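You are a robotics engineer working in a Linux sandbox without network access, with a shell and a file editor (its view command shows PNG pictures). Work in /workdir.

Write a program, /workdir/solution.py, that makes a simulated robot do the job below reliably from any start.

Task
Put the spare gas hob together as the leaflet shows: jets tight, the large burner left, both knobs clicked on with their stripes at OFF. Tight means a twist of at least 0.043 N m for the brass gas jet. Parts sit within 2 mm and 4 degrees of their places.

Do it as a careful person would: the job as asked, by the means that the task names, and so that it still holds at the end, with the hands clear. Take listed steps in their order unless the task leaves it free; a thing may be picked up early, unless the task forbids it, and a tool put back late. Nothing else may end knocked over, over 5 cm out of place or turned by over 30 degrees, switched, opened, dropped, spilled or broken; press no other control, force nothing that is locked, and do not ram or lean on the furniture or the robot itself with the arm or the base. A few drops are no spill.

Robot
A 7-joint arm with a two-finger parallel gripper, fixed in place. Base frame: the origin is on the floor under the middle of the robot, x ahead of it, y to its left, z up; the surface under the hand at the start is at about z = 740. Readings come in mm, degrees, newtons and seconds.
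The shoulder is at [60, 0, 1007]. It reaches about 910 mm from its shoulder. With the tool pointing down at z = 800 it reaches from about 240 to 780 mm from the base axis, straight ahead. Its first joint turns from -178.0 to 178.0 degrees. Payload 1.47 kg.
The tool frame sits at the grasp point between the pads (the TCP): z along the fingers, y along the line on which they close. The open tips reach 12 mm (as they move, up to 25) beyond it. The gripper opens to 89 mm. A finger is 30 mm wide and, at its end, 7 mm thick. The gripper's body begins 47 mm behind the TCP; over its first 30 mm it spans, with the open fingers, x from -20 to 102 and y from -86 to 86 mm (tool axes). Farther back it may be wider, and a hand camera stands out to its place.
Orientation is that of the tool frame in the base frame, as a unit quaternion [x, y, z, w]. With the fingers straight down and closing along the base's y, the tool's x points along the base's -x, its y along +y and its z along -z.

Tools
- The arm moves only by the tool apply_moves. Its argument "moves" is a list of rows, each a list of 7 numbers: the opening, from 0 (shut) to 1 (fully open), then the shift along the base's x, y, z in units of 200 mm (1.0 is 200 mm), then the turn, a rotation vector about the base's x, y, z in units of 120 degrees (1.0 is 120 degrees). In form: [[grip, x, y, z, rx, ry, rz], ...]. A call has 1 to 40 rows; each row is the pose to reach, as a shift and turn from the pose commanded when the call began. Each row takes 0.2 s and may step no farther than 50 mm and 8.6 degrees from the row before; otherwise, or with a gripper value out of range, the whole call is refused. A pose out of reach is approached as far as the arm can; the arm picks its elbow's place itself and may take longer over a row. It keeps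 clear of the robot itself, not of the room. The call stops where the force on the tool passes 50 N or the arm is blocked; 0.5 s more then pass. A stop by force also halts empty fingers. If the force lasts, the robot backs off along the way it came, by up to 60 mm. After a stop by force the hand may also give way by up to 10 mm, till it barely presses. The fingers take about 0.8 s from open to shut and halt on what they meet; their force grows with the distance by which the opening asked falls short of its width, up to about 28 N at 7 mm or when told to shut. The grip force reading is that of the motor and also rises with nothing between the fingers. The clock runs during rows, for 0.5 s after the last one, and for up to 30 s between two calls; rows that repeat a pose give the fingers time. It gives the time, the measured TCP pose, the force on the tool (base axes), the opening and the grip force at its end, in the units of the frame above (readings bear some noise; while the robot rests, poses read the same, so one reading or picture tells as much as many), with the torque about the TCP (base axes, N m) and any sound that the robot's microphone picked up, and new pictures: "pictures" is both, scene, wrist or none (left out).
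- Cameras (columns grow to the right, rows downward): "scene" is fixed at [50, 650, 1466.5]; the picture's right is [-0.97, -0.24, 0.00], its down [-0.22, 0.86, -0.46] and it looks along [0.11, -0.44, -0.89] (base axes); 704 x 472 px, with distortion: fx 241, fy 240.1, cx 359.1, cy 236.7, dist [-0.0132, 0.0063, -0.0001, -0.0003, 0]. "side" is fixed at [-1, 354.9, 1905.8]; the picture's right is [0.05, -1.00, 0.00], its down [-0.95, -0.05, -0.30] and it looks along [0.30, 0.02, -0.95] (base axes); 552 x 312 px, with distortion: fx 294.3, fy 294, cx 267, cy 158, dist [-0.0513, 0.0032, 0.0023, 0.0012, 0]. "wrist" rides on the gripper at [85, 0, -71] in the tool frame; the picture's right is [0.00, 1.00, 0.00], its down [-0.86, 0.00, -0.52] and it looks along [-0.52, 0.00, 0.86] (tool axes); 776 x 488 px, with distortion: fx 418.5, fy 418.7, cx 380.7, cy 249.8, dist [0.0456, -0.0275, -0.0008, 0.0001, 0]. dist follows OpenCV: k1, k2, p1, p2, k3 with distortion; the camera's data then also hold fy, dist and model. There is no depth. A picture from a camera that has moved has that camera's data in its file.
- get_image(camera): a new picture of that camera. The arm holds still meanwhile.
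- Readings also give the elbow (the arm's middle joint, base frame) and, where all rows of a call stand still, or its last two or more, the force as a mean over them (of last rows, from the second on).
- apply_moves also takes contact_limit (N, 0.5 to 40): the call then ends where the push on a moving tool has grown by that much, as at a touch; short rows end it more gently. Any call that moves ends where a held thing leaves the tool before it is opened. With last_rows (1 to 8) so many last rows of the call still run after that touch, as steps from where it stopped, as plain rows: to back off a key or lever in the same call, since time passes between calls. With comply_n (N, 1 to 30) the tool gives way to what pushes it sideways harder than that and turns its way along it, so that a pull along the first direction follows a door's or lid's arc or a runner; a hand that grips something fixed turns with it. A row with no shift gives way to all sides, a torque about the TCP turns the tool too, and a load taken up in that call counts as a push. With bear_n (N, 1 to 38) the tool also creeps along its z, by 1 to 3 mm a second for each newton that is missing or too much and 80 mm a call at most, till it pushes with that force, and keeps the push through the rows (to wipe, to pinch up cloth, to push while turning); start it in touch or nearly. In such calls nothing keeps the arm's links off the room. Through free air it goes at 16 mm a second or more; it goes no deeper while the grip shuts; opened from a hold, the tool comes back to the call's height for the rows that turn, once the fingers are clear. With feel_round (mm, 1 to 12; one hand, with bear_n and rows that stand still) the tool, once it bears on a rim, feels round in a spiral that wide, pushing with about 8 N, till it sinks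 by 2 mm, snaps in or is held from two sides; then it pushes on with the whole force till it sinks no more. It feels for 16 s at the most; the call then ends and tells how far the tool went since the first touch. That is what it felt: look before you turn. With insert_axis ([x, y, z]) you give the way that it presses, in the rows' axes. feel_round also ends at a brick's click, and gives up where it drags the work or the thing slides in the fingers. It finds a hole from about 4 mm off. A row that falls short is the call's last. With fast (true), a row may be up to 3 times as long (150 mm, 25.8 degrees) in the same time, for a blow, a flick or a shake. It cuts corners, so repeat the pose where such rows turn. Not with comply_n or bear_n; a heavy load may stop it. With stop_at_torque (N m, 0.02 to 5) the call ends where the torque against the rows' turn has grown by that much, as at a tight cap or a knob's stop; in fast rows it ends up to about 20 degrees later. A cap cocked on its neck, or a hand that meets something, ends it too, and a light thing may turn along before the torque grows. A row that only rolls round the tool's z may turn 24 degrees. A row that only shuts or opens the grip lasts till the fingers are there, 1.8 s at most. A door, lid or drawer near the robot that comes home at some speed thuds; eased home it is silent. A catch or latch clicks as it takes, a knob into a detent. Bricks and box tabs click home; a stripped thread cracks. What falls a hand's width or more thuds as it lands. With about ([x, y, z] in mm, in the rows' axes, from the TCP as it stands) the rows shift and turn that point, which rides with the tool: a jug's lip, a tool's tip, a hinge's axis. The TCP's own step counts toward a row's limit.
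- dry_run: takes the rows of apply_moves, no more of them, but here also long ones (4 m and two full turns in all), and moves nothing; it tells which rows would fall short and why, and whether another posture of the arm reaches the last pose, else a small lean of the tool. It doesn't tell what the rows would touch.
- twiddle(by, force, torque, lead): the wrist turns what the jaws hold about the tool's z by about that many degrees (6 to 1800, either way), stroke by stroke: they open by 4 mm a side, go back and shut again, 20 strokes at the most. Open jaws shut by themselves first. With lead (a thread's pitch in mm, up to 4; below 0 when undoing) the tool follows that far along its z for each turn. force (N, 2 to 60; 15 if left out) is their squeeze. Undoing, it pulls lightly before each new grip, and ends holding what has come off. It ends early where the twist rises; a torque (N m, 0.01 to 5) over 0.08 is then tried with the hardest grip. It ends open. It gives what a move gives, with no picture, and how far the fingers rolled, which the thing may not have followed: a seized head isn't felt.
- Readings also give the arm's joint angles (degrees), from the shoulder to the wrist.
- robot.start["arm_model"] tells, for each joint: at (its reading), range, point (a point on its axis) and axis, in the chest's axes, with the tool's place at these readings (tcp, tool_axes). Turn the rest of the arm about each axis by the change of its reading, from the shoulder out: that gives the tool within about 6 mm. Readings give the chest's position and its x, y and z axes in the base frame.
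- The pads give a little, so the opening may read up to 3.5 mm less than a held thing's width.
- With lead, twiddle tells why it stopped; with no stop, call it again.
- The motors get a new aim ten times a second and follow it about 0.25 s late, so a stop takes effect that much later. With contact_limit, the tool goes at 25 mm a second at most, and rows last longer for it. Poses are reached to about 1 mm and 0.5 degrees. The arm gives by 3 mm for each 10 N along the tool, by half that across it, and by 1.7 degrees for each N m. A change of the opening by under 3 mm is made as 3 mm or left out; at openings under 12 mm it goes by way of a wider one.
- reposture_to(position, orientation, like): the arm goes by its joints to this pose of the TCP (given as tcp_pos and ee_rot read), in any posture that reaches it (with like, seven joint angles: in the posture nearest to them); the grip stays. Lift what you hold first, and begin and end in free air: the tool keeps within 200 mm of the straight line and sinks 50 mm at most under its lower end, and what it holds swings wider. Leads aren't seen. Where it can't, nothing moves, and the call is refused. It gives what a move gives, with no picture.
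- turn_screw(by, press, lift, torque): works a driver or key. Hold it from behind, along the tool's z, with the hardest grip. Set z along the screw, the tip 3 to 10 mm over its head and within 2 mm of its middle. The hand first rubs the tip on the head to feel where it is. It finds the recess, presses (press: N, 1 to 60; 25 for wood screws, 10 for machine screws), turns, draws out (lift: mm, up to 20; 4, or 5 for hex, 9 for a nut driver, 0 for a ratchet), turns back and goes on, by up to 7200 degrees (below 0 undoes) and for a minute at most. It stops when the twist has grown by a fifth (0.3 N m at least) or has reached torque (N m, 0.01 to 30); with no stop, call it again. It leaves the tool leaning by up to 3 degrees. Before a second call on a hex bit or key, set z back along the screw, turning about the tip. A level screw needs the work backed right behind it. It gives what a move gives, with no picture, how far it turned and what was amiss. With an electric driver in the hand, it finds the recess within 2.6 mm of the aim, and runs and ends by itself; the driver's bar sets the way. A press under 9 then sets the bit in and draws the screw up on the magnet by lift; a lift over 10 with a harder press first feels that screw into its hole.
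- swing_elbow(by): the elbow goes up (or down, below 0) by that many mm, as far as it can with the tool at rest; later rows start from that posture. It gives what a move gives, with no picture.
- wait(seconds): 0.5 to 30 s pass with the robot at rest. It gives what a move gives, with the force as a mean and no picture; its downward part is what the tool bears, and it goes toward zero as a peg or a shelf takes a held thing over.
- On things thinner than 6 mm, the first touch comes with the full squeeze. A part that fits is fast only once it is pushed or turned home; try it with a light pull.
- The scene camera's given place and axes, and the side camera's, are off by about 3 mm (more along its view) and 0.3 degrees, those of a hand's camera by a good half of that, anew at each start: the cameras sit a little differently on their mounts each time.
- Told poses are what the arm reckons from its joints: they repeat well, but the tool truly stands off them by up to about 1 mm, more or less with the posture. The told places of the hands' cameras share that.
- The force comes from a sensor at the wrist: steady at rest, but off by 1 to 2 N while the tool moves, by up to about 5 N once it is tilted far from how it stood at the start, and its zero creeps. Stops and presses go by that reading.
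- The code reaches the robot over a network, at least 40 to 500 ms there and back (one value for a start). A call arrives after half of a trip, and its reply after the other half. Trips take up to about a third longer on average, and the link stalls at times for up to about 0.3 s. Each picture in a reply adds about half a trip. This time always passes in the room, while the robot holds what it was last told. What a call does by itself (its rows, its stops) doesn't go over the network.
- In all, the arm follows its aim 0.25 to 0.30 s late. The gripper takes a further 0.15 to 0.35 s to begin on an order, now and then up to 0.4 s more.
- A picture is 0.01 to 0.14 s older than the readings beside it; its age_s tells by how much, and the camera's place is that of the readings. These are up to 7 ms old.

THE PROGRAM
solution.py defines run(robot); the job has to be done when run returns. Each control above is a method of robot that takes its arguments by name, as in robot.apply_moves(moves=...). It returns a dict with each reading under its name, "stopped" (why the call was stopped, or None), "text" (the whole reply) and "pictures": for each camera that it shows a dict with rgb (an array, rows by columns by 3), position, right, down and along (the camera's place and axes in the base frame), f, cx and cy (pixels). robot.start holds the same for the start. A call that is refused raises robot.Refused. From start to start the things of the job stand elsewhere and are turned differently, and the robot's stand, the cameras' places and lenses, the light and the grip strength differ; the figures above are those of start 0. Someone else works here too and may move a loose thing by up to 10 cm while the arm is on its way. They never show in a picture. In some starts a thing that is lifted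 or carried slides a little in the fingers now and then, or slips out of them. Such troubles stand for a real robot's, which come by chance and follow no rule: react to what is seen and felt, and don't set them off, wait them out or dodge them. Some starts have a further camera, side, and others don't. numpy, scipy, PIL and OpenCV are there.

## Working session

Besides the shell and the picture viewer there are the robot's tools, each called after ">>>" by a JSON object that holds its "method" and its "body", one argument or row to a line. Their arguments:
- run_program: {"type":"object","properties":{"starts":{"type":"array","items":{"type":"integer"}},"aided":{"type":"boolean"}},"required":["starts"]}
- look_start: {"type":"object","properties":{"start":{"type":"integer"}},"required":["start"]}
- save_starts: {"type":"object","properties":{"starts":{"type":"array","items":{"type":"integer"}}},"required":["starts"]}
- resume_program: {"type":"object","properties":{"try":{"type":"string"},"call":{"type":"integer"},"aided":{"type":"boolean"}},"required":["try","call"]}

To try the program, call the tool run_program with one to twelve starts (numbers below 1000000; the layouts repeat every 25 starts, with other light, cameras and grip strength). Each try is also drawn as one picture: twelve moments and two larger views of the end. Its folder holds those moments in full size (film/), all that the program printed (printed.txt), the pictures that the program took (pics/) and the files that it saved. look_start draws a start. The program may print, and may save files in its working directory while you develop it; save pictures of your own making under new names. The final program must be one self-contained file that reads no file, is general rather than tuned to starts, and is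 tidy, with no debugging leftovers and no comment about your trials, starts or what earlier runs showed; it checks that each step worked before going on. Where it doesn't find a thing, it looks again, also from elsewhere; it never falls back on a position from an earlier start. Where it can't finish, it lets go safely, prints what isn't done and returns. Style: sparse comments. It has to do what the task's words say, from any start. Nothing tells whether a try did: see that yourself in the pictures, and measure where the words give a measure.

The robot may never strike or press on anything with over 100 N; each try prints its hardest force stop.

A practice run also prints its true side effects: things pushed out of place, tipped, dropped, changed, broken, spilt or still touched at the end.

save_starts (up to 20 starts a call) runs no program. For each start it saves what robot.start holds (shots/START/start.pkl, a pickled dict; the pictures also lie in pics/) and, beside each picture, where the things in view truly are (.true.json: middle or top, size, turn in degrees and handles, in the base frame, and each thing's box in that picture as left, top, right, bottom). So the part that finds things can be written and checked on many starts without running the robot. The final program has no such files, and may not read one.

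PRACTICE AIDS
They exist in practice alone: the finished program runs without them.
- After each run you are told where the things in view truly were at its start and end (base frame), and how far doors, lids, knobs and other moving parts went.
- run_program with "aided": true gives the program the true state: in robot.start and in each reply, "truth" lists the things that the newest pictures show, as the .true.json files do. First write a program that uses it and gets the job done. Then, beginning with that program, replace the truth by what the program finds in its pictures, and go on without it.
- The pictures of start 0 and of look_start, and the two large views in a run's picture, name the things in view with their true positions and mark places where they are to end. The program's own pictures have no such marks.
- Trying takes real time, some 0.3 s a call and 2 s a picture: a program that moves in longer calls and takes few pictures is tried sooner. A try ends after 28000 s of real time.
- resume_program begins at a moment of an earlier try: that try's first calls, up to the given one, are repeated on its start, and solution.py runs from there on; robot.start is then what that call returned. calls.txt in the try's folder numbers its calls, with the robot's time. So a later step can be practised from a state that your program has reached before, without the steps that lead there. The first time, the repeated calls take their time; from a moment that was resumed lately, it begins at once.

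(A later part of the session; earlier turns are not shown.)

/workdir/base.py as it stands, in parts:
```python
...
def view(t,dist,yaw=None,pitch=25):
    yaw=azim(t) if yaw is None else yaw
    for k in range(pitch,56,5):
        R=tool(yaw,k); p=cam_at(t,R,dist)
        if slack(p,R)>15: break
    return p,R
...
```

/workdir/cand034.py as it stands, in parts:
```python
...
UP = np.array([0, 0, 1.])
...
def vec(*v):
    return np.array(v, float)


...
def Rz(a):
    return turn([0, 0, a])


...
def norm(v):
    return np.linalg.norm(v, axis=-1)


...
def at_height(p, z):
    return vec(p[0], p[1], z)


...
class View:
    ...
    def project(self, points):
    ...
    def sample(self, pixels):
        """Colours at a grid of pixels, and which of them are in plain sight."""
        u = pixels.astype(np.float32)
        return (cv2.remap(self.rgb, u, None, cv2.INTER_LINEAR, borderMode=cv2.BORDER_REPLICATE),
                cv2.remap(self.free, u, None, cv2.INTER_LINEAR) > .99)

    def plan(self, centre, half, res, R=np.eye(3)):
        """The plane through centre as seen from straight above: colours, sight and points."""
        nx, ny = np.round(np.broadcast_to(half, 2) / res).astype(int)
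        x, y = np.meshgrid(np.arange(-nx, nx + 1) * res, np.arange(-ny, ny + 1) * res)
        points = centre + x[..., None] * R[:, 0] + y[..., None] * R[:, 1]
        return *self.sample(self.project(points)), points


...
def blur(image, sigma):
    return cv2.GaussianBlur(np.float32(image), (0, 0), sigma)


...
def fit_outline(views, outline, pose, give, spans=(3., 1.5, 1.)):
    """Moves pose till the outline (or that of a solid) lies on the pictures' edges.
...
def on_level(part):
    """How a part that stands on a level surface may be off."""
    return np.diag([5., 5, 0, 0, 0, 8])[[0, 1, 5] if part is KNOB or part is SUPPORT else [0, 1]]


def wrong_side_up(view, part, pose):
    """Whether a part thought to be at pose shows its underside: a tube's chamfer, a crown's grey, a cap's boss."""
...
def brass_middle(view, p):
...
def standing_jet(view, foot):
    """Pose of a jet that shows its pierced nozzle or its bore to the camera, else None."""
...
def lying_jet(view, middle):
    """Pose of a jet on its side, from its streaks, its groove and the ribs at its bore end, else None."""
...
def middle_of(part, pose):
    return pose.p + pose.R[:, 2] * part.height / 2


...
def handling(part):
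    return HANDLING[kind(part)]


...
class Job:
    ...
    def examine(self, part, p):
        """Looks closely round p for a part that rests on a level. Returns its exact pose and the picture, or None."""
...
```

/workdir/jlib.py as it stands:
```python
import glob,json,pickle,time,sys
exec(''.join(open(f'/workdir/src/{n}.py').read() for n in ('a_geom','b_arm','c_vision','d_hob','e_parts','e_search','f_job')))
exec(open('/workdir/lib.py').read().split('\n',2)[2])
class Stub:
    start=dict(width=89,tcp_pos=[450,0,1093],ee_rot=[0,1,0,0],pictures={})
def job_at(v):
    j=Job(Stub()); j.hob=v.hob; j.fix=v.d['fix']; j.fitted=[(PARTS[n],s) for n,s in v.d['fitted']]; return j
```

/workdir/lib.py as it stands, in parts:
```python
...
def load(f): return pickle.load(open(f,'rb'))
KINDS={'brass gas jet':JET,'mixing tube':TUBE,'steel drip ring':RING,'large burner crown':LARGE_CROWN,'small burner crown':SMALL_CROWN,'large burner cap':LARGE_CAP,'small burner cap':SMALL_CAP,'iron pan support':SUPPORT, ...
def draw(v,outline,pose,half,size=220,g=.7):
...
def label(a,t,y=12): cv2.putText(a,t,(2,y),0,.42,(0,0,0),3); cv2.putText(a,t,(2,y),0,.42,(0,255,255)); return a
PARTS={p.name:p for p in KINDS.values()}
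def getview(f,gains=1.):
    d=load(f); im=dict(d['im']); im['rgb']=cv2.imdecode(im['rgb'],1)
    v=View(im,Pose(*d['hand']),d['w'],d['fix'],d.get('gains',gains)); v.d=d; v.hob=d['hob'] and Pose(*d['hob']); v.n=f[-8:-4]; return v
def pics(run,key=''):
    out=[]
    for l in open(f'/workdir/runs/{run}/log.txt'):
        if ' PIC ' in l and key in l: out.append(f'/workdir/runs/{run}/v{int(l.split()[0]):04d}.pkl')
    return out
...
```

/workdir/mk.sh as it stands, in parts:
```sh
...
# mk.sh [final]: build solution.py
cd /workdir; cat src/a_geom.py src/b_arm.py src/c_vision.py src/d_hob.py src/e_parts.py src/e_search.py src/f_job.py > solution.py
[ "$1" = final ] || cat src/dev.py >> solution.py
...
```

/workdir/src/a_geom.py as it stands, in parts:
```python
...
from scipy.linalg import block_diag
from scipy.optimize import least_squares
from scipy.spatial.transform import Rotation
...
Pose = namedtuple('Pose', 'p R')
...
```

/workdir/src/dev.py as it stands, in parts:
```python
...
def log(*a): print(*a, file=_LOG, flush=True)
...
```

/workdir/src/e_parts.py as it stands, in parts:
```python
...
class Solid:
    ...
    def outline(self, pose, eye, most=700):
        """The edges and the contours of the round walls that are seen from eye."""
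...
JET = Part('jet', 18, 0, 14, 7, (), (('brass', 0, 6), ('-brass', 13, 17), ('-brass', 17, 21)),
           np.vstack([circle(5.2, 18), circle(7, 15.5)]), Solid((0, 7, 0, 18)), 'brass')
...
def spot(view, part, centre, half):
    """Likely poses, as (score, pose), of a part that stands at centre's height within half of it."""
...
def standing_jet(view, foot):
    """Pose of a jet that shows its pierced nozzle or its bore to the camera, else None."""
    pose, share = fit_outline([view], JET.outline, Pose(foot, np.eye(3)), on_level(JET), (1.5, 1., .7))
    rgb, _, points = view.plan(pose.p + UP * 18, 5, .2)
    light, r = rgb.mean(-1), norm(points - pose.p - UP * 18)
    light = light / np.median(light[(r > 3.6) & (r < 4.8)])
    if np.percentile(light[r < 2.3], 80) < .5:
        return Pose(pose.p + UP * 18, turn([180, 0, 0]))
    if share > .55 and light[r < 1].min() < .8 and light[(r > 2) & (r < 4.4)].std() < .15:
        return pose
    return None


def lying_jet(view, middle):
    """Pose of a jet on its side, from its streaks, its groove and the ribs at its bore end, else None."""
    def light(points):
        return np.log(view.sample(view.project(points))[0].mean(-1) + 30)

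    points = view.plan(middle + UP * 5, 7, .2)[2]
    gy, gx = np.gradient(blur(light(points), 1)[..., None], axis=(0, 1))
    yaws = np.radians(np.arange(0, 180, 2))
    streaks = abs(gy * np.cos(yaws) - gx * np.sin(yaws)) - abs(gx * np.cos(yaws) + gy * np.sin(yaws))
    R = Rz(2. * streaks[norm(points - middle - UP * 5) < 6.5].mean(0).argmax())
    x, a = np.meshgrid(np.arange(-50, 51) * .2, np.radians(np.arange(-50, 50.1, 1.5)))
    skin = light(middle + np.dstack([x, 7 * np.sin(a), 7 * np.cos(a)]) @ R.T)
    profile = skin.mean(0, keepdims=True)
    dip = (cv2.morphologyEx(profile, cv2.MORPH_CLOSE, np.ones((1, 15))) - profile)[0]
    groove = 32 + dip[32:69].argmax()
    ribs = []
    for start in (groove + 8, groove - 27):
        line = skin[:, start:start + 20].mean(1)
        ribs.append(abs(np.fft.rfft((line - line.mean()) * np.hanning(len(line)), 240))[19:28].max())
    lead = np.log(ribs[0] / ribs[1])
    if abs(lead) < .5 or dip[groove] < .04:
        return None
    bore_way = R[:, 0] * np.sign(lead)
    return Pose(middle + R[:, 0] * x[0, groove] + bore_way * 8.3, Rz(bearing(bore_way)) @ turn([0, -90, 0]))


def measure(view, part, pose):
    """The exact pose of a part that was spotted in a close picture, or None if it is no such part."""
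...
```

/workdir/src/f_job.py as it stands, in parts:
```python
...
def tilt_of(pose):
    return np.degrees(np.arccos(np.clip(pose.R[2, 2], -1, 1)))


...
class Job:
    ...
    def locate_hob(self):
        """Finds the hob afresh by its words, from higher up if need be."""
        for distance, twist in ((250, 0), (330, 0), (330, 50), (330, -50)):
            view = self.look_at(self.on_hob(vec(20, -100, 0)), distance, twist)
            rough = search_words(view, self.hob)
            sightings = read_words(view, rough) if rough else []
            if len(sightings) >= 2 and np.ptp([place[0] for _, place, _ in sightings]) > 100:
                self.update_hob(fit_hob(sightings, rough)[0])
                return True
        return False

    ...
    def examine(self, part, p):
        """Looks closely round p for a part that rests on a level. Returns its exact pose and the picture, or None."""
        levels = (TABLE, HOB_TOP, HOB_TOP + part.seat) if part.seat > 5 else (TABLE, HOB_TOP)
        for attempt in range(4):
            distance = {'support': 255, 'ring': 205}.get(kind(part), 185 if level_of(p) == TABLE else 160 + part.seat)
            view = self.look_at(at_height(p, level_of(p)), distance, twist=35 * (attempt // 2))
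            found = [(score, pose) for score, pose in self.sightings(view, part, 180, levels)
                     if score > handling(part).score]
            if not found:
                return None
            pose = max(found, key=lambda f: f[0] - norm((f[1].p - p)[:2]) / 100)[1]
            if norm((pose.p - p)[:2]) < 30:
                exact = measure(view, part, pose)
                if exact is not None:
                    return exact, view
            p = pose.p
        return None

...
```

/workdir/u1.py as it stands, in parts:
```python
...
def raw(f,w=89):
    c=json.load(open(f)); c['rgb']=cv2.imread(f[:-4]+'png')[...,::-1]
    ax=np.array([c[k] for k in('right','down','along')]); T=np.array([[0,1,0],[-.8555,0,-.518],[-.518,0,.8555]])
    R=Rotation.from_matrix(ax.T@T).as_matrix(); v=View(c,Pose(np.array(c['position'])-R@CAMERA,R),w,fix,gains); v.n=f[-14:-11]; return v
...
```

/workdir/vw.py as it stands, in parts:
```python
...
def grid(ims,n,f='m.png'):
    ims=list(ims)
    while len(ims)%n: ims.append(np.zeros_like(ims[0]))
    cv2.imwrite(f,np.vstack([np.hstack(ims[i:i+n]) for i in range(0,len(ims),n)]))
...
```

View /workdir/m.png

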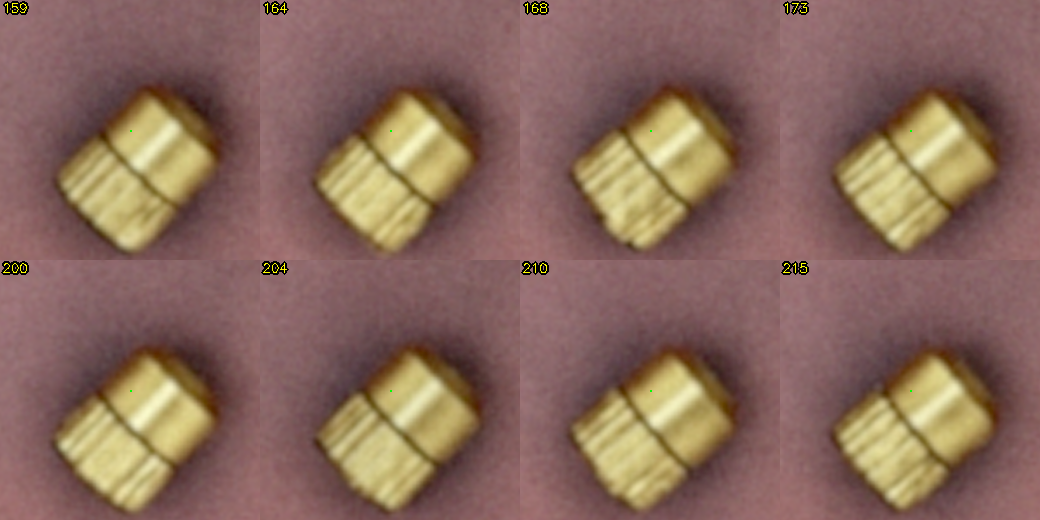

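```bash
cd /workdir && cat > u2.py <<'P'
# dataset of unrolled jet skins
exec(open('u1.py').read().split("if __name__")[0])
import re
def skin_of(view, middle):
    def light(points): return np.log(view.sample(view.project(points))[0].mean(-1) + 30)
    points = view.plan(middle + UP * 5, 7, .2)[2]
    gy, gx = np.gradient(blur(light(points), 1)[..., None], axis=(0, 1))
    yaws = np.radians(np.arange(0, 180, 2))
    streaks = abs(gy * np.cos(yaws) - gx * np.sin(yaws)) - abs(gx * np.cos(yaws) + gy * np.sin(yaws))
    R = Rz(2. * streaks[norm(points - middle - UP * 5) < 6.5].mean(0).argmax())
    x, a = np.meshgrid(np.arange(-50, 51) * .2, np.radians(np.arange(-75, 75.1, 1.5)))
    return light(middle + np.dstack([x, 7 * np.sin(a), 7 * np.cos(a)]) @ R.T), R
out=[]
def add(v,c,name):
    m=brass_middle(v,c)
    if m is None: return
    s,R=skin_of(v,m); r=lying_jet(v,m)
    sight=(v.eye-m)/(v.eye[2]-m[2]); st=standing_jet(v,at_height(m+sight*6,c[2]-7))
    out.append(dict(name=name,skin=s,R=R,old=None if r is None else -np.sign(r.R[:,2]@R[:,0]),eye=(v.eye-m)@R,standing=st is not None,c=c))
for f in sorted(glob.glob(d+'*wrist.json')):
    v=raw(f); c=v.eye+v.axes[2]*(740-v.eye[2])/v.axes[2][2]
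    if norm((c-vec(315,-295,747))[:2])<40 and v.eye[2]<940: add(v,vec(315,-295,747),'034_12010 '+v.n)
for run in sorted(glob.glob('runs/02[4-8]*')+glob.glob('runs/03[0235]*')):
    for f in pics(run[5:],'examine'):
        D=load(f)
        if len([1 for n,_ in D['fitted'] if n=='jet'])==2: break
        v=getview(f)
        for t in D['T']:
            c=vec(*t['centre']); q=v.eye+v.axes[2]*(c[2]-v.eye[2])/v.axes[2][2]
            if 'jet' in t['name'] and 85<t['tilt']<95 and norm(q-c)<32: add(v,c,run[5:]+' '+v.n)
pickle.dump(out,open('skins.pkl','wb'))
print(len(out),sum(o['old'] is None for o in out),sum(o['standing'] for o in out))
print([o['name'] for o in out if o['old'] is None])
P
python3 u2.py
```

```text
266 49 1
['034_12010 041', '034_12010 045', '034_12010 050', '034_12010 054', '034_12010 159', '034_12010 164', '034_12010 168', '034_12010 173', '034_12010 200', '034_12010 204', '034_12010 210', '034_12010 215', '034_12010 243', '034_12010 248', '034_12010 252', '034_12010 256', '028_start14 0030', '028_start14 0034', '028_start14 0041', '028_start34 0030', '028_start34 0034', '028_start34 0038', '028_start59 0030', '028_start59 0034', '028_start59 0109', '028_start79 0030', '028_start79 0034', '030_start17 0032', '030_start17 0036', '030_start17 0206', '030_start17 0211', '030_start17 0327', '030_start17 0331', '030_start17 0451', '030_start17 0456', '032_start17 0033', '032_start17 0037', '032_start23 0056', '032_start23 0059', '032_start42 0033', '032_start42 0037', '033_start513 0092', '033_start513 0097', '033_start519 0031', '033_start521 0033', '033_start521 0037', '033_start521 0042', '033_start521 0047', '035_start12010 0099']
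```

```bash
cd /workdir && cat > u3.py <<'P'
exec(open('lib.py').read())
S=load('skins.pkl')
def im(o):
    s=o['skin']; a=np.clip((np.exp(s)-30)/np.percentile(np.exp(s)-30,99)*255,0,255).astype(np.uint8)
    a=cv2.cvtColor(cv2.resize(a,None,fx=1.4,fy=1.4),cv2.COLOR_GRAY2BGR); return label(a,o['name'].replace('_start','_')+(' ' if o['old'] is None else '<>'[int(o['old']>0)]))
U=[o for o in S if o['old'] is None]; K=[o for o in S if o['old'] is not None]
grid([im(o) for o in U[::2][:24]+K[::14][:16]],8)
P
python3 u3.py
```

```text
(no output)
```

View /workdir/m.png

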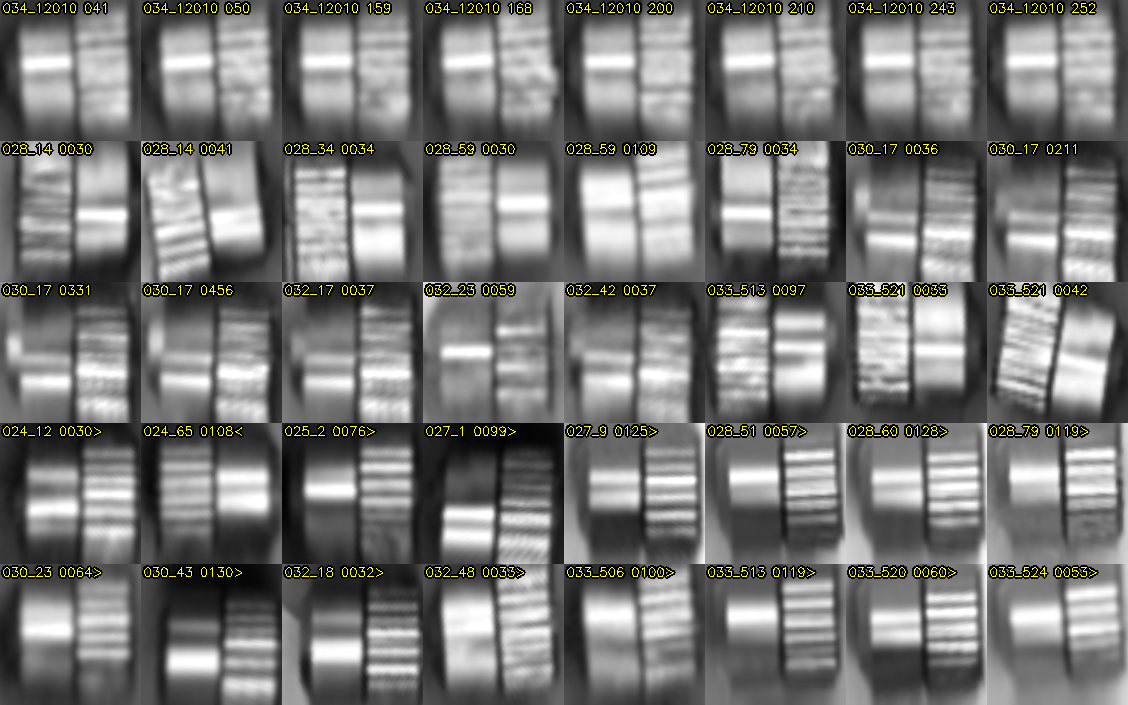

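```bash
cd /workdir && cat > u4.py <<'P'
exec(open('lib.py').read())
from scipy.ndimage import gaussian_filter1d as g1, median_filter
S=load('skins.pkl')
K=[o for o in S if o['old'] is not None]
for o in S:
    o['y']=o['old']
    if o['y'] is None:
        run=o['name'].split()[0]
        c=[k for k in K if norm(k['c']-o['c'])<3 and abs(k['R'][:,0]@o['R'][:,0])>.9]
        c=[k for k in c if k['name'].split()[0]==run] or c
        if c: o['y']=np.sign(sum(k['old']*(k['R'][:,0]@o['R'][:,0]) for k in c))
print('unlabelled',[o['name'] for o in S if o['y'] is None])
S=[o for o in S if o['y'] is not None]
def halves(o,A=50):
    n=int(round((75-A)/1.5)); skin=o['skin'][n:101-n]
    profile = o['skin'][17:84].mean(0, keepdims=True)
    dip = (cv2.morphologyEx(profile, cv2.MORPH_CLOSE, np.ones((1, 15))) - profile)[0]
    groove = 32 + dip[32:69].argmax(); o['dip']=dip[groove]
    return [skin[:, s:s + 20] for s in (groove + 8, groove - 27)]
def fft(h):
    line=h.mean(1); return abs(np.fft.rfft((line - line.mean()) * np.hanning(len(line)), 240))[19:28].max()
F={'fft':(fft,50)}
for A in (50,60):
  for sg in (1.5,2.5):
    for q in (25,40,50):
        F[f'hp A{A} s{sg} q{q}']=(lambda h,sg=sg,q=q: np.percentile(abs(h-g1(h,sg,0)),q),A)
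  for w in (7,11):
    F[f'med A{A} w{w}']=(lambda h,w=w: abs(h-median_filter(h,(w,1))).mean(),A)
    F[f'medq A{A} w{w}']=(lambda h,w=w: np.percentile(abs(h-median_filter(h,(w,1))),75)+1e-4,A)
  F[f'lf A{A}']=(lambda h: 1/np.std(g1(h.mean(1),5)-g1(h.mean(1),16)),A)
  F[f'dips A{A}']=(lambda h: np.mean(cv2.morphologyEx(h,cv2.MORPH_CLOSE,np.ones((11,1)))-h),A)
  F[f'dips7 A{A}']=(lambda h: np.mean(cv2.morphologyEx(h,cv2.MORPH_CLOSE,np.ones((7,1)))-h),A)
  F[f'dips9 A{A}']=(lambda h: np.mean(cv2.morphologyEx(h,cv2.MORPH_CLOSE,np.ones((9,1)))-h),A)
V={}
for k,(f,A) in F.items():
    v=V[k]=np.array([o['y']*np.log(np.divide(*map(f,halves(o,A)))) for o in S])
    print(f'{k:20s} wrong {(v<0).sum():3d} lowest',np.sort(v)[[0,1,2,5,12,25,125]].round(2), S[v.argmin()]['name'])
print('dip',np.sort([o['dip'] for o in S])[:8].round(3))
P
python3 u4.py
```

```text
unlabelled ['033_start521 0047']
fft                  wrong  20 lowest [-0.26 -0.25 -0.25 -0.19 -0.13  0.08  1.73] 028_start14 0034
hp A50 s1.5 q25      wrong   9 lowest [-0.99 -0.87 -0.72 -0.36  0.1   0.29  1.11] 033_start521 0042
hp A50 s1.5 q40      wrong   7 lowest [-1.15 -1.1  -0.8  -0.14  0.22  0.37  1.16] 033_start521 0042
hp A50 s1.5 q50      wrong   6 lowest [-1.21 -1.08 -0.76 -0.07  0.27  0.38  1.12] 033_start521 0042
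hp A50 s2.5 q25      wrong  22 lowest [-0.7  -0.6  -0.59 -0.36 -0.16  0.04  0.87] 028_start59 0034
hp A50 s2.5 q40      wrong  11 lowest [-0.79 -0.64 -0.51 -0.35  0.02  0.15  0.97] 033_start521 0042
hp A50 s2.5 q50      wrong   9 lowest [-0.9  -0.76 -0.46 -0.22  0.08  0.2   0.96] 033_start521 0042
med A50 w7           wrong   5 lowest [-1.74 -1.57 -1.53  0.12  0.47  0.69  1.89] 033_start521 0042
medq A50 w7          wrong   5 lowest [-4.06 -4.05 -3.7   1.27  2.4   3.06  5.11] 033_start521 0037
med A50 w11          wrong   6 lowest [-1.42 -1.29 -1.14 -0.    0.34  0.54  1.79] 033_start521 0042
medq A50 w11         wrong   5 lowest [-1.39 -1.22 -1.2   0.05  0.54  0.73  2.17] 033_start521 0042
lf A50               wrong  11 lowest [-0.95 -0.68 -0.64 -0.09  0.07  0.33  0.65] 033_start521 0037
dips A50             wrong  22 lowest [-0.97 -0.94 -0.85 -0.58 -0.12  0.06  1.24] 028_start59 0034
dips7 A50            wrong  11 lowest [-1.12 -1.07 -0.98 -0.5   0.07  0.26  1.55] 033_start521 0042
dips9 A50            wrong  11 lowest [-0.82 -0.79 -0.7  -0.54  0.03  0.19  1.41] 033_start521 0033
hp A60 s1.5 q25      wrong   7 lowest [-0.99 -0.87 -0.85 -0.2   0.16  0.39  1.11] 033_start521 0042
hp A60 s1.5 q40      wrong   6 lowest [-1.1  -1.08 -0.98 -0.01  0.28  0.49  1.14] 033_start521 0042
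hp A60 s1.5 q50      wrong   5 lowest [-1.17 -1.07 -0.95  0.06  0.33  0.5   1.17] 033_start521 0042
hp A60 s2.5 q25      wrong  13 lowest [-0.68 -0.59 -0.45 -0.27 -0.01  0.18  0.89] 033_start521 0042
hp A60 s2.5 q40      wrong   8 lowest [-0.79 -0.72 -0.67 -0.29  0.08  0.27  0.98] 033_start521 0042
hp A60 s2.5 q50      wrong   8 lowest [-0.87 -0.73 -0.72 -0.13  0.14  0.3   1.  ] 033_start521 0042
med A60 w7           wrong   5 lowest [-2.   -1.73 -1.6   0.36  0.73  0.92  2.05] 033_start521 0042
medq A60 w7          wrong   5 lowest [-5.98 -5.95 -5.71  1.74  3.7   4.37  5.5 ] 033_start521 0042
med A60 w11          wrong   5 lowest [-1.6  -1.35 -1.32  0.23  0.56  0.7   1.9 ] 033_start521 0042
medq A60 w11         wrong   5 lowest [-1.71 -1.7  -1.48  0.3   0.82  1.07  2.53] 033_start521 0042
lf A60               wrong   6 lowest [-1.12 -1.01 -0.62 -0.06  0.14  0.28  0.59] 028_start63 0109
dips A60             wrong  10 lowest [-0.86 -0.69 -0.58 -0.2   0.13  0.24  1.44] 033_start521 0033
dips7 A60            wrong   5 lowest [-1.32 -1.28 -1.14  0.11  0.43  0.57  1.79] 033_start521 0037
dips9 A60            wrong   9 lowest [-0.96 -0.93 -0.87 -0.1   0.27  0.4   1.65] 033_start521 0033
dip [0.183 0.247 0.265 0.296 0.302 0.304 0.308 0.31 ]
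```

```bash
cd /workdir && cat >> u4.py <<'P'
v=V['med A60 w7']; idx=np.argsort(v)[:14]
print([(S[i]['name'],round(float(v[i]),2),S[i]['old']) for i in idx])
def im(o):
    s=o['skin']; a=np.clip((np.exp(s)-30)/np.percentile(np.exp(s)-30,99)*255,0,255).astype(np.uint8)
    a=cv2.cvtColor(cv2.resize(a,None,fx=1.4,fy=1.4),cv2.COLOR_GRAY2BGR); return label(a,o['name'].replace('_start','_')+'<>'[int(o['y']>0)])
grid([im(S[i]) for i in idx]+[im(o) for o in S if o['name']=='033_start521 0054'],8)
P
python3 u4.py | tail -1
```

```text
[('033_start521 0042', -2.0, None), ('033_start521 0037', -1.73, None), ('033_start521 0033', -1.6, None), ('033_start521 0187', -1.56, np.float64(1.0)), ('028_start63 0109', -1.41, np.float64(1.0)), ('032_start42 0037', 0.36, None), ('034_12010 204', 0.53, None), ('028_start59 0034', 0.57, None), ('028_start59 0030', 0.67, None), ('035_start12010 0099', 0.68, None), ('034_12010 159', 0.68, None), ('035_start12010 0104', 0.71, np.float64(1.0)), ('034_12010 045', 0.73, None), ('034_12010 054', 0.74, None)]
```

View /workdir/m.png

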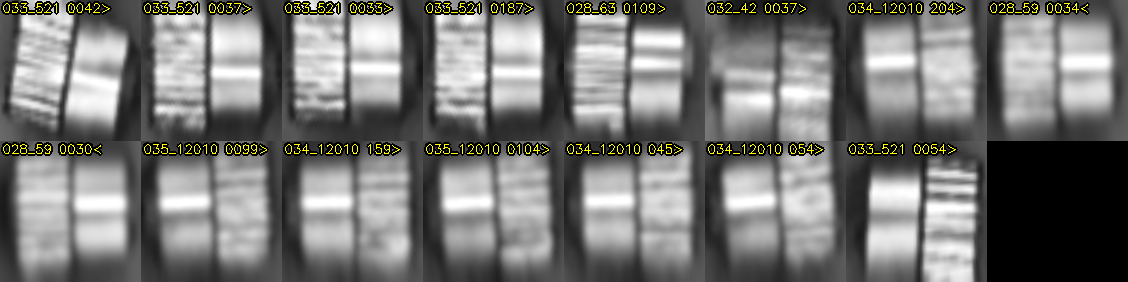

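```bash
cd /workdir && python3 - <<'P'
def sub(f,a,b):
    s=open(f).read(); assert s.count(a)==1,(f,a,s.count(a)); open(f,'w').write(s.replace(a,b))
sub('src/a_geom.py','from scipy.optimize','from scipy.ndimage import median_filter\nfrom scipy.optimize')
sub('src/e_parts.py','np.radians(np.arange(-50, 50.1, 1.5))','np.radians(np.arange(-60, 60.1, 1.5))')
sub('src/e_parts.py','''    ribs = []
    for start in (groove + 8, groove - 27):
        line = skin[:, start:start + 20].mean(1)
        ribs.append(abs(np.fft.rfft((line - line.mean()) * np.hanning(len(line)), 240))[19:28].max())
    lead = np.log(ribs[0] / ribs[1])
    if abs(lead) < .5 or dip[groove] < .04:
''','''    ribs = abs(skin - median_filter(skin, (7, 1))).mean(0) + 1e-5
    lead = np.log(ribs[groove + 8:groove + 28].sum() / ribs[groove - 27:groove - 7].sum())
    if abs(lead) < .25 or dip[groove] < .1:
''')
sub('src/f_job.py','''        for attempt in range(4):
''','''        for twist in (0, 0, 65, -65, 110):
''')
sub('src/f_job.py','distance, twist=35 * (attempt // 2))','distance, twist)')
P
cat > u5.py <<'P'
exec(open('u1.py').read().split("if __name__")[0])
import collections
C=collections.Counter(); crops=[]
for run in sorted(glob.glob('runs/02[4-8]*')+glob.glob('runs/03[0235]*')):
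    for f in pics(run[5:],'examine'):
        D=load(f)
        if len([1 for n,_ in D['fitted'] if n=='jet'])==2: break
        v=getview(f)
        for t in D['T']:
            c=vec(*t['centre']); q=v.eye+v.axes[2]*(c[2]-v.eye[2])/v.axes[2][2]
            if 'jet' in t['name'] and norm(q-c)<32:
                k=int(round(t['tilt']/90))*90; z=740 if c[2]<770 else 790
                sp=[p for s,p in spot(v,JET,at_height(c,z),60) if s>.4 and norm((p.p-c)[:2])<15]
                if not sp: C[k,'unseen']+=1; continue
                r=measure(v,JET,sp[0]); m=brass_middle(v,sp[0].p+UP*7)
                got=None if r is None else int(round(tilt_of(r))); ly=m is not None and lying_jet(v,m) is not None
                C[k,got,ly]+=1
                if got!=k or ly!=(k==90): crops.append(label(label(draw(v,JET.outline[:1],Pose(c-UP*18,np.eye(3)),16,180),run[5:].replace('start','')+' '+v.n),f'{k} {got} {ly}',26))
print(C)
if crops: grid(crops[:24],6)
P
python3 u5.py; python3 u1.py | grep -c "lying True"; python3 u1.py | grep -c "lying False"; python3 u5.py >/dev/null
```

```text
Counter({(90, 90, True): 248, (0, 0, False): 82, (0, 0, True): 12, (90, 0, True): 1, (90, None, False): 1})
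12
0
```

View /workdir/m.png

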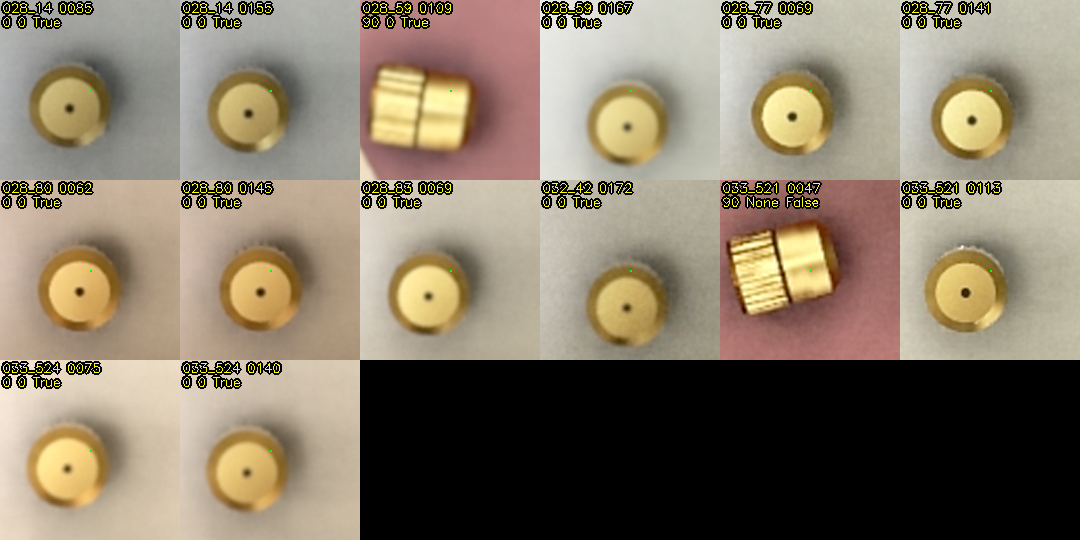

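```bash
cd /workdir && cat > u6.py <<'P'
exec(open('u1.py').read().split("if __name__")[0])
rows=[]
for run in sorted(glob.glob('runs/02[4-8]*')+glob.glob('runs/03[0235]*')):
    for f in pics(run[5:],'examine'):
        D=load(f)
        if len([1 for n,_ in D['fitted'] if n=='jet'])==2: break
        view=v=getview(f)
        for t in D['T']:
            c=vec(*t['centre']); q=v.eye+v.axes[2]*(c[2]-v.eye[2])/v.axes[2][2]
            if 'jet' in t['name'] and norm(q-c)<32:
                k=int(round(t['tilt']/90))*90; z=740 if c[2]<770 else 790
                middle=brass_middle(v,at_height(c,z+7))
                if middle is None: continue
                sight = (view.eye - middle) / (view.eye[2] - middle[2]); foot=at_height(middle + sight * 6, z)
                pose, share = fit_outline([view], JET.outline, Pose(foot, np.eye(3)), on_level(JET), (1.5, 1., .7))
                rgb, _, points = view.plan(pose.p + UP * 18, 5, .2)
                L, r = rgb.mean(-1), norm(points - pose.p - UP * 18)
                L = L / np.median(L[(r > 3.6) & (r < 4.8)])
                ring=L[(r > 2) & (r < 4.4)]
                def light(points): return np.log(view.sample(view.project(points))[0].mean(-1) + 30)
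                points = view.plan(middle + UP * 5, 7, .2)[2]
                gy, gx = np.gradient(blur(light(points), 1)[..., None], axis=(0, 1))
                yaws = np.radians(np.arange(0, 180, 2))
                streaks = abs(gy * np.cos(yaws) - gx * np.sin(yaws)) - abs(gx * np.cos(yaws) + gy * np.sin(yaws))
                st=streaks[norm(points - middle - UP * 5) < 6.5].mean(0)
                R = Rz(2. * st.argmax())
                x, a = np.meshgrid(np.arange(-50, 51) * .2, np.radians(np.arange(-60, 60.1, 1.5)))
                skin = light(middle + np.dstack([x, 7 * np.sin(a), 7 * np.cos(a)]) @ R.T)
                def dips(p): return (cv2.morphologyEx(p, cv2.MORPH_CLOSE, np.ones((1, 15))) - p)
                rows.append((k,share,L[r<1].min(),ring.std(),ring.min(),(1-ring.min())/(1-min(L[r<1].min(),.99)),dips(skin.mean(0,keepdims=True))[0,32:69].max(),np.median(dips(skin),0)[32:69].max(),st.max(),np.percentile(L[r<2.3],80)))
A=np.array(rows); np.set_printoptions(precision=3,suppress=True)
for j,n in enumerate('share hole std ringmin ratio dipmean dipmed streak bore'.split(),1):
    print(f'{n:8s}','standing',np.percentile(A[A[:,0]==0,j],[0,5,50,95,100]),'lying',np.percentile(A[A[:,0]==90,j],[0,1,5,50,95,100]))
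P
python3 u6.py; grep -A6 "^109 " runs/028_start59/log.txt | grep "##" | cut -c1-150
```

```text
share    standing [0.939 0.98  1.    1.    1.   ] lying [0.612 0.622 0.673 0.755 0.857 0.898]
hole     standing [0.098 0.133 0.187 0.36  0.387] lying [0.178 0.241 0.29  0.506 0.952 1.548]
std      standing [0.042 0.071 0.109 0.132 0.14 ] lying [0.146 0.173 0.206 0.393 0.618 0.815]
ringmin  standing [0.745 0.775 0.814 0.885 0.913] lying [0.1   0.114 0.147 0.256 0.432 0.532]
ratio    standing [0.11  0.138 0.232 0.293 0.331] lying [ 0.833  0.956  1.049  1.489 15.493 88.314]
dipmean  standing [0.018 0.027 0.069 0.134 0.177] lying [0.024 0.188 0.28  0.448 0.677 0.76 ]
dipmed   standing [0.    0.    0.003 0.066 0.091] lying [0.068 0.203 0.262 0.416 0.632 0.765]
streak   standing [0.001 0.001 0.003 0.007 0.008] lying [0.002 0.004 0.007 0.018 0.033 0.039]
bore     standing [1.024 1.042 1.07  1.085 1.091] lying [0.969 1.003 1.067 1.418 1.89  2.619]
## examine jet at [105.0, -252.0, -50.0] -> [104.5, -252.7, -41.0] tilt 0 err [0.2, -1.0, 2.0] true tilt 90 yaw -37.0 mine 0.0
## choose_grasp ready True w 14 twist 0 pitch 0 roll 0 slack 364 intr 0
```

```bash
cd /workdir && python3 - <<'P'
def sub(f,a,b):
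    s=open(f).read(); assert s.count(a)==1,(f,a,s.count(a)); open(f,'w').write(s.replace(a,b))
sub('src/e_parts.py','''    profile = skin.mean(0, keepdims=True)
    dip = (cv2.morphologyEx(profile, cv2.MORPH_CLOSE, np.ones((1, 15))) - profile)[0]
''','''    dip = np.median(cv2.morphologyEx(skin, cv2.MORPH_CLOSE, np.ones((1, 15))) - skin, 0)
''')
sub('src/e_parts.py','dip[groove] < .1:','dip[groove] < .12:')
sub('src/e_parts.py','light[r < 1].min() < .8 and light[(r > 2) & (r < 4.4)].std() < .15:','light[r < 1].min() < .64 < light[(r > 2) & (r < 4.4)].min():')
s=open('u5.py').read()
s=s.replace("C[k,got,ly]+=1","C[k,got,ly]+=1\n                if r is not None and k==90: E.append(((middle_of(JET,r)-c)@r.R[:,2],(middle_of(JET,r)-c)@np.cross(UP,r.R[:,2])))").replace("crops=[]","crops=[]; E=[]").replace("print(C)","print(C); print(np.mean(E,0),np.std(E,0),np.abs(E).max(0))")
open('u5.py','w').write(s)
P
python3 u5.py; python3 u1.py | grep -c "lying True"; sed -n '/^def standing_jet/,/^def measure/p' src/e_parts.py
```

```text
Counter({(90, 90, True): 248, (0, 0, False): 94, (90, None, False): 2})
[0.28766498 0.13969535] [0.57897211 0.69522829] [2.39111513 2.47480341]
12
def standing_jet(view, foot):
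    """Pose of a jet that shows its pierced nozzle or its bore to the camera, else None."""
    pose, share = fit_outline([view], JET.outline, Pose(foot, np.eye(3)), on_level(JET), (1.5, 1., .7))
    rgb, _, points = view.plan(pose.p + UP * 18, 5, .2)
    light, r = rgb.mean(-1), norm(points - pose.p - UP * 18)
    light = light / np.median(light[(r > 3.6) & (r < 4.8)])
    if np.percentile(light[r < 2.3], 80) < .5:
        return Pose(pose.p + UP * 18, turn([180, 0, 0]))
    if share > .55 and light[r < 1].min() < .64 < light[(r > 2) & (r < 4.4)].min():
        return pose
    return None


def lying_jet(view, middle):
    """Pose of a jet on its side, from its streaks, its groove and the ribs at its bore end, else None."""
    def light(points):
        return np.log(view.sample(view.project(points))[0].mean(-1) + 30)

    points = view.plan(middle + UP * 5, 7, .2)[2]
    gy, gx = np.gradient(blur(light(points), 1)[..., None], axis=(0, 1))
    yaws = np.radians(np.arange(0, 180, 2))
    streaks = abs(gy * np.cos(yaws) - gx * np.sin(yaws)) - abs(gx * np.cos(yaws) + gy * np.sin(yaws))
    R = Rz(2. * streaks[norm(points - middle - UP * 5) < 6.5].mean(0).argmax())
    x, a = np.meshgrid(np.arange(-50, 51) * .2, np.radians(np.arange(-60, 60.1, 1.5)))
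    skin = light(middle + np.dstack([x, 7 * np.sin(a), 7 * np.cos(a)]) @ R.T)
    dip = np.median(cv2.morphologyEx(skin, cv2.MORPH_CLOSE, np.ones((1, 15))) - skin, 0)
    groove = 32 + dip[32:69].argmax()
    ribs = abs(skin - median_filter(skin, (7, 1))).mean(0) + 1e-5
    lead = np.log(ribs[groove + 8:groove + 28].sum() / ribs[groove - 27:groove - 7].sum())
    if abs(lead) < .25 or dip[groove] < .12:
        return None
    bore_way = R[:, 0] * np.sign(lead)
    return Pose(middle + R[:, 0] * x[0, groove] + bore_way * 8.3, Rz(bearing(bore_way)) @ turn([0, -90, 0]))


def measure(view, part, pose):
```

```bash
cd /workdir; cat > u7.py <<'P'
import glob,re,collections,sys,numpy as np
N=collections.defaultdict(collections.Counter); SR=collections.defaultdict(list); bad=[]; cal=[]
for run in sorted(sum([glob.glob(f'runs/{r}*') for r in sys.argv[1:]],[])):
    n=0; c=0
    for l in open(run+'/log.txt'):
        if ' PIC ' in l and 'examine.look_at' in l: n+=1
        if ' PIC ' in l and ('calibrate' in l or 'locate_hob' in l): c+=1
        m=re.match(r'## examine (.*?) at (\[.*?\]) -> (None)?',l)
        if m:
            N[m[1]][n,'none' if m[3] else 'ok']+=1
            if m[1]!='jet' and (n>2): bad.append((run[5:],m[1],n,m[3]))
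            n=0
        if l.startswith('!!'): n=0
        m=re.match(r'## sits_right (.*?) -?1 (True|False) share (\S+) off (\S+)',l)
        if m: SR[m[1]].append((float(m[3]),float(m[4]),m[2],run[5:]))
    cal.append(c)
for k,v in N.items(): print(k,dict(sorted(v.items())))
print(bad); print('calib pics',collections.Counter(cal))
for k,v in SR.items():
    t=[x for x in v if x[2]=='True']; print(k,len(v),'false',len(v)-len(t),'share',np.percentile([x[0] for x in t],[0,1,5,50]).round(2),'off',np.percentile([x[1] for x in t],[50,99,100]).round(1))
P
python3 u7.py 028 032 033 035
```

```text
jet {(1, 'none'): 4, (1, 'ok'): 180, (2, 'none'): 1, (2, 'ok'): 7, (3, 'ok'): 6, (4, 'none'): 3, (4, 'ok'): 2}
mixing tube {(1, 'none'): 2, (1, 'ok'): 62, (2, 'ok'): 1, (3, 'ok'): 2, (4, 'none'): 1}
drip ring {(1, 'ok'): 69}
large crown {(1, 'ok'): 36, (2, 'ok'): 1}
small crown {(1, 'ok'): 35}
large cap {(1, 'none'): 3, (1, 'ok'): 36}
small cap {(1, 'ok'): 37}
pan support {(1, 'none'): 1, (1, 'ok'): 82, (2, 'ok'): 2}
knob {(1, 'none'): 1, (1, 'ok'): 79, (4, 'none'): 1}
[('028_start63', 'mixing tube', 4, 'None'), ('028_start79', 'mixing tube', 3, None), ('033_start506', 'knob', 4, 'None'), ('033_start513', 'mixing tube', 3, None)]
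calib pics Counter({13: 28, 15: 2, 19: 1})
jet 124 false 0 share [0.65 0.67 0.71 0.86] off [0.3 0.9 1.5]
mixing tube 249 false 0 share [0.66 0.69 0.76 0.94] off [0.6 1.5 1.7]
drip ring 125 false 0 share [0.61 0.75 0.82 0.91] off [1.3 2.3 2.4]
large crown 67 false 3 share [0.91 0.93 0.95 0.98] off [0.8 1.8 2.2]
small crown 64 false 0 share [0.9  0.91 0.93 0.96] off [0.6 1.5 1.7]
large cap 187 false 0 share [0.75 0.77 0.79 0.93] off [1.  2.4 2.9]
small cap 156 false 0 share [0.76 0.79 0.82 0.88] off [0.8 1.3 1.6]
pan support 219 false 0 share [0.59 0.66 0.77 0.83] off [0.8 1.8 2.5]
knob 94 false 0 share [0.62 0.65 0.67 0.73] off [0.4 1.1 1.2]
```

```bash
cd /workdir && cat > u8.py <<'P'
exec(open('jlib.py').read())
import collections
D=collections.defaultdict(list)
for run in sorted(sum([glob.glob(f'runs/{r}*') for r in sys.argv[1:]],[])):
    for f in pics(run[5:],'find.examine.look_at'):
        v=getview(f)
        for t in v.d['T']:
            part=KINDS.get(t['name']); c=vec(*t['centre']); q=v.eye+v.axes[2]*(740-v.eye[2])/v.axes[2][2]
            if part is None or t['tilt']>1 and part is not JET or norm((q-c)[:2])>30 or c[2]>772: continue
            sp=[(s,p) for s,p in spot(v,part,at_height(c,740),100) if norm((p.p-c)[:2])<12]
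            if not sp: D[part.name].append((0,0,0,run[5:]+' '+v.n)); continue
            s,p=sp[0]
            if part is JET: D[part.name].append((s,1,0,run[5:]+' '+v.n)); continue
            pose,share=fit_outline([v],part.outline,p,on_level(part))
            D[part.name].append((s,share,wrong_side_up(v,part,pose),run[5:]+' '+v.n))
for k,x in D.items():
    h=handling(PARTS[k]); print(k,len(x),'score need',h.score,np.percentile([a[0] for a in x],[0,3,10,50]).round(2),min(x)[3],'| share',np.percentile([a[1] for a in x],[0,3,10,50]).round(2),min(x,key=lambda a:a[1])[3],'| wrong side',sum(bool(a[2]) for a in x))
P
python3 u8.py 024 028 030 032 033 035
```

```text
jet 127 score need 0.4 [0.69 0.73 0.79 0.92] 030_start43 0032 | share [1. 1. 1. 1.] 024_start12 0030 | wrong side 0
mixing tube 75 score need 0.4 [0.84 0.9  0.92 0.96] 028_start80 0193 | share [0.98 1.   1.   1.  ] 028_start32 0187 | wrong side 0
drip ring 77 score need 0.6 [0.95 0.95 0.96 0.97] 028_start34 0281 | share [0.9  0.97 1.   1.  ] 024_start53 0222 | wrong side 0
large crown 38 score need 0.4 [0.55 0.56 0.6  0.7 ] 033_start516 0278 | share [0.87 0.89 0.91 0.95] 028_start53 0264 | wrong side 0
small crown 40 score need 0.4 [0.49 0.52 0.59 0.67] 030_start48 0335 | share [0.91 0.93 0.94 0.98] 032_start73 0315 | wrong side 0
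large cap 38 score need 0.7 [0.86 0.87 0.9  0.93] 033_start512 0324 | share [0.75 0.84 0.87 0.97] 033_start512 0324 | wrong side 0
small cap 38 score need 0.7 [0.91 0.91 0.92 0.94] 024_start65 0356 | share [1. 1. 1. 1.] 024_start12 0356 | wrong side 0
pan support 95 score need 0.6 [0.78 0.81 0.82 0.84] 033_start500 0387 | share [0.45 0.49 0.54 0.72] 033_start506 0395 | wrong side 0
knob 74 score need 0.4 [0.55 0.7  0.74 0.87] 028_start53 0447 | share [0.77 0.85 0.86 0.91] 033_start513 0625 | wrong side 0
```

```bash
cd /workdir && ls && cat mk.sh && wc -l src/*.py && grep -n "share" src/e_parts.py
```

```text
__pycache__
ba.py
bak1
bak2
bak3
bak4
base.py
before_tidy.py
brief.sh
cal0.pkl
caldata.pkl
cand034.py
ctx.sh
e1.py
e2.py
e_stand.py
endchk.py
ev.sh
faces.pkl
fix1.pkl
fix10.pkl
fix13.pkl
fix3.pkl
good029.py
hobtrack.py
jlib.py
lay.py
lay2.py
lib.py
m.png
m2.png
mk.sh
names.py
o1.txt
o2.txt
pics
runs
shots
skins.pkl
solution.py
src
start0
stats.py
strays.pkl
t1.py
t10.py
t11.py
t12.py
t13.py
t14.py
t15.py
t16.py
t17.py
t18.py
t19.py
t2.py
t20.py
t21.py
t22.py
t23.py
t24.py
t25.py
t26.py
t27.py
t28.py
t29.py
t3.py
t30.py
t31.py
t32.py
t33.py
t4.py
t5.py
t6.py
t7.py
t8.py
t9.py
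tol.py
u1.py
u2.py
u3.py
u4.py
u5.py
u6.py
u7.py
u8.py
vw.py
#!/bin/bash
# mk.sh [final]: build solution.py
cd /workdir; cat src/a_geom.py src/b_arm.py src/c_vision.py src/d_hob.py src/e_parts.py src/e_search.py src/f_job.py > solution.py
[ "$1" = final ] || cat src/dev.py >> solution.py
[ -f "src/$1.py" ] && cat "src/$1.py" >> solution.py
python3 names.py; python3 -m py_compile solution.py && wc -l solution.py
  117 src/a_geom.py
  119 src/b_arm.py
   91 src/c_vision.py
  113 src/d_hob.py
   89 src/dev.py
   36 src/drop.py
  281 src/e_parts.py
  102 src/e_search.py
  816 src/f_job.py
   22 src/stress.py
 1786 total
178:    give: rows of (shift, turn) by which it may well be off. Returns the pose and the share of points that fit.
239:    pose, share = fit_outline([view], JET.outline, Pose(foot, np.eye(3)), on_level(JET), (1.5, 1., .7))
245:    if share > .55 and light[r < 1].min() < .64 < light[(r > 2) & (r < 4.4)].min():
280:    pose, share = fit_outline([view], part.outline, pose, on_level(part))
281:    return pose if share > (.45 if part is SUPPORT else .7) and not wrong_side_up(view, part, pose) else None
```

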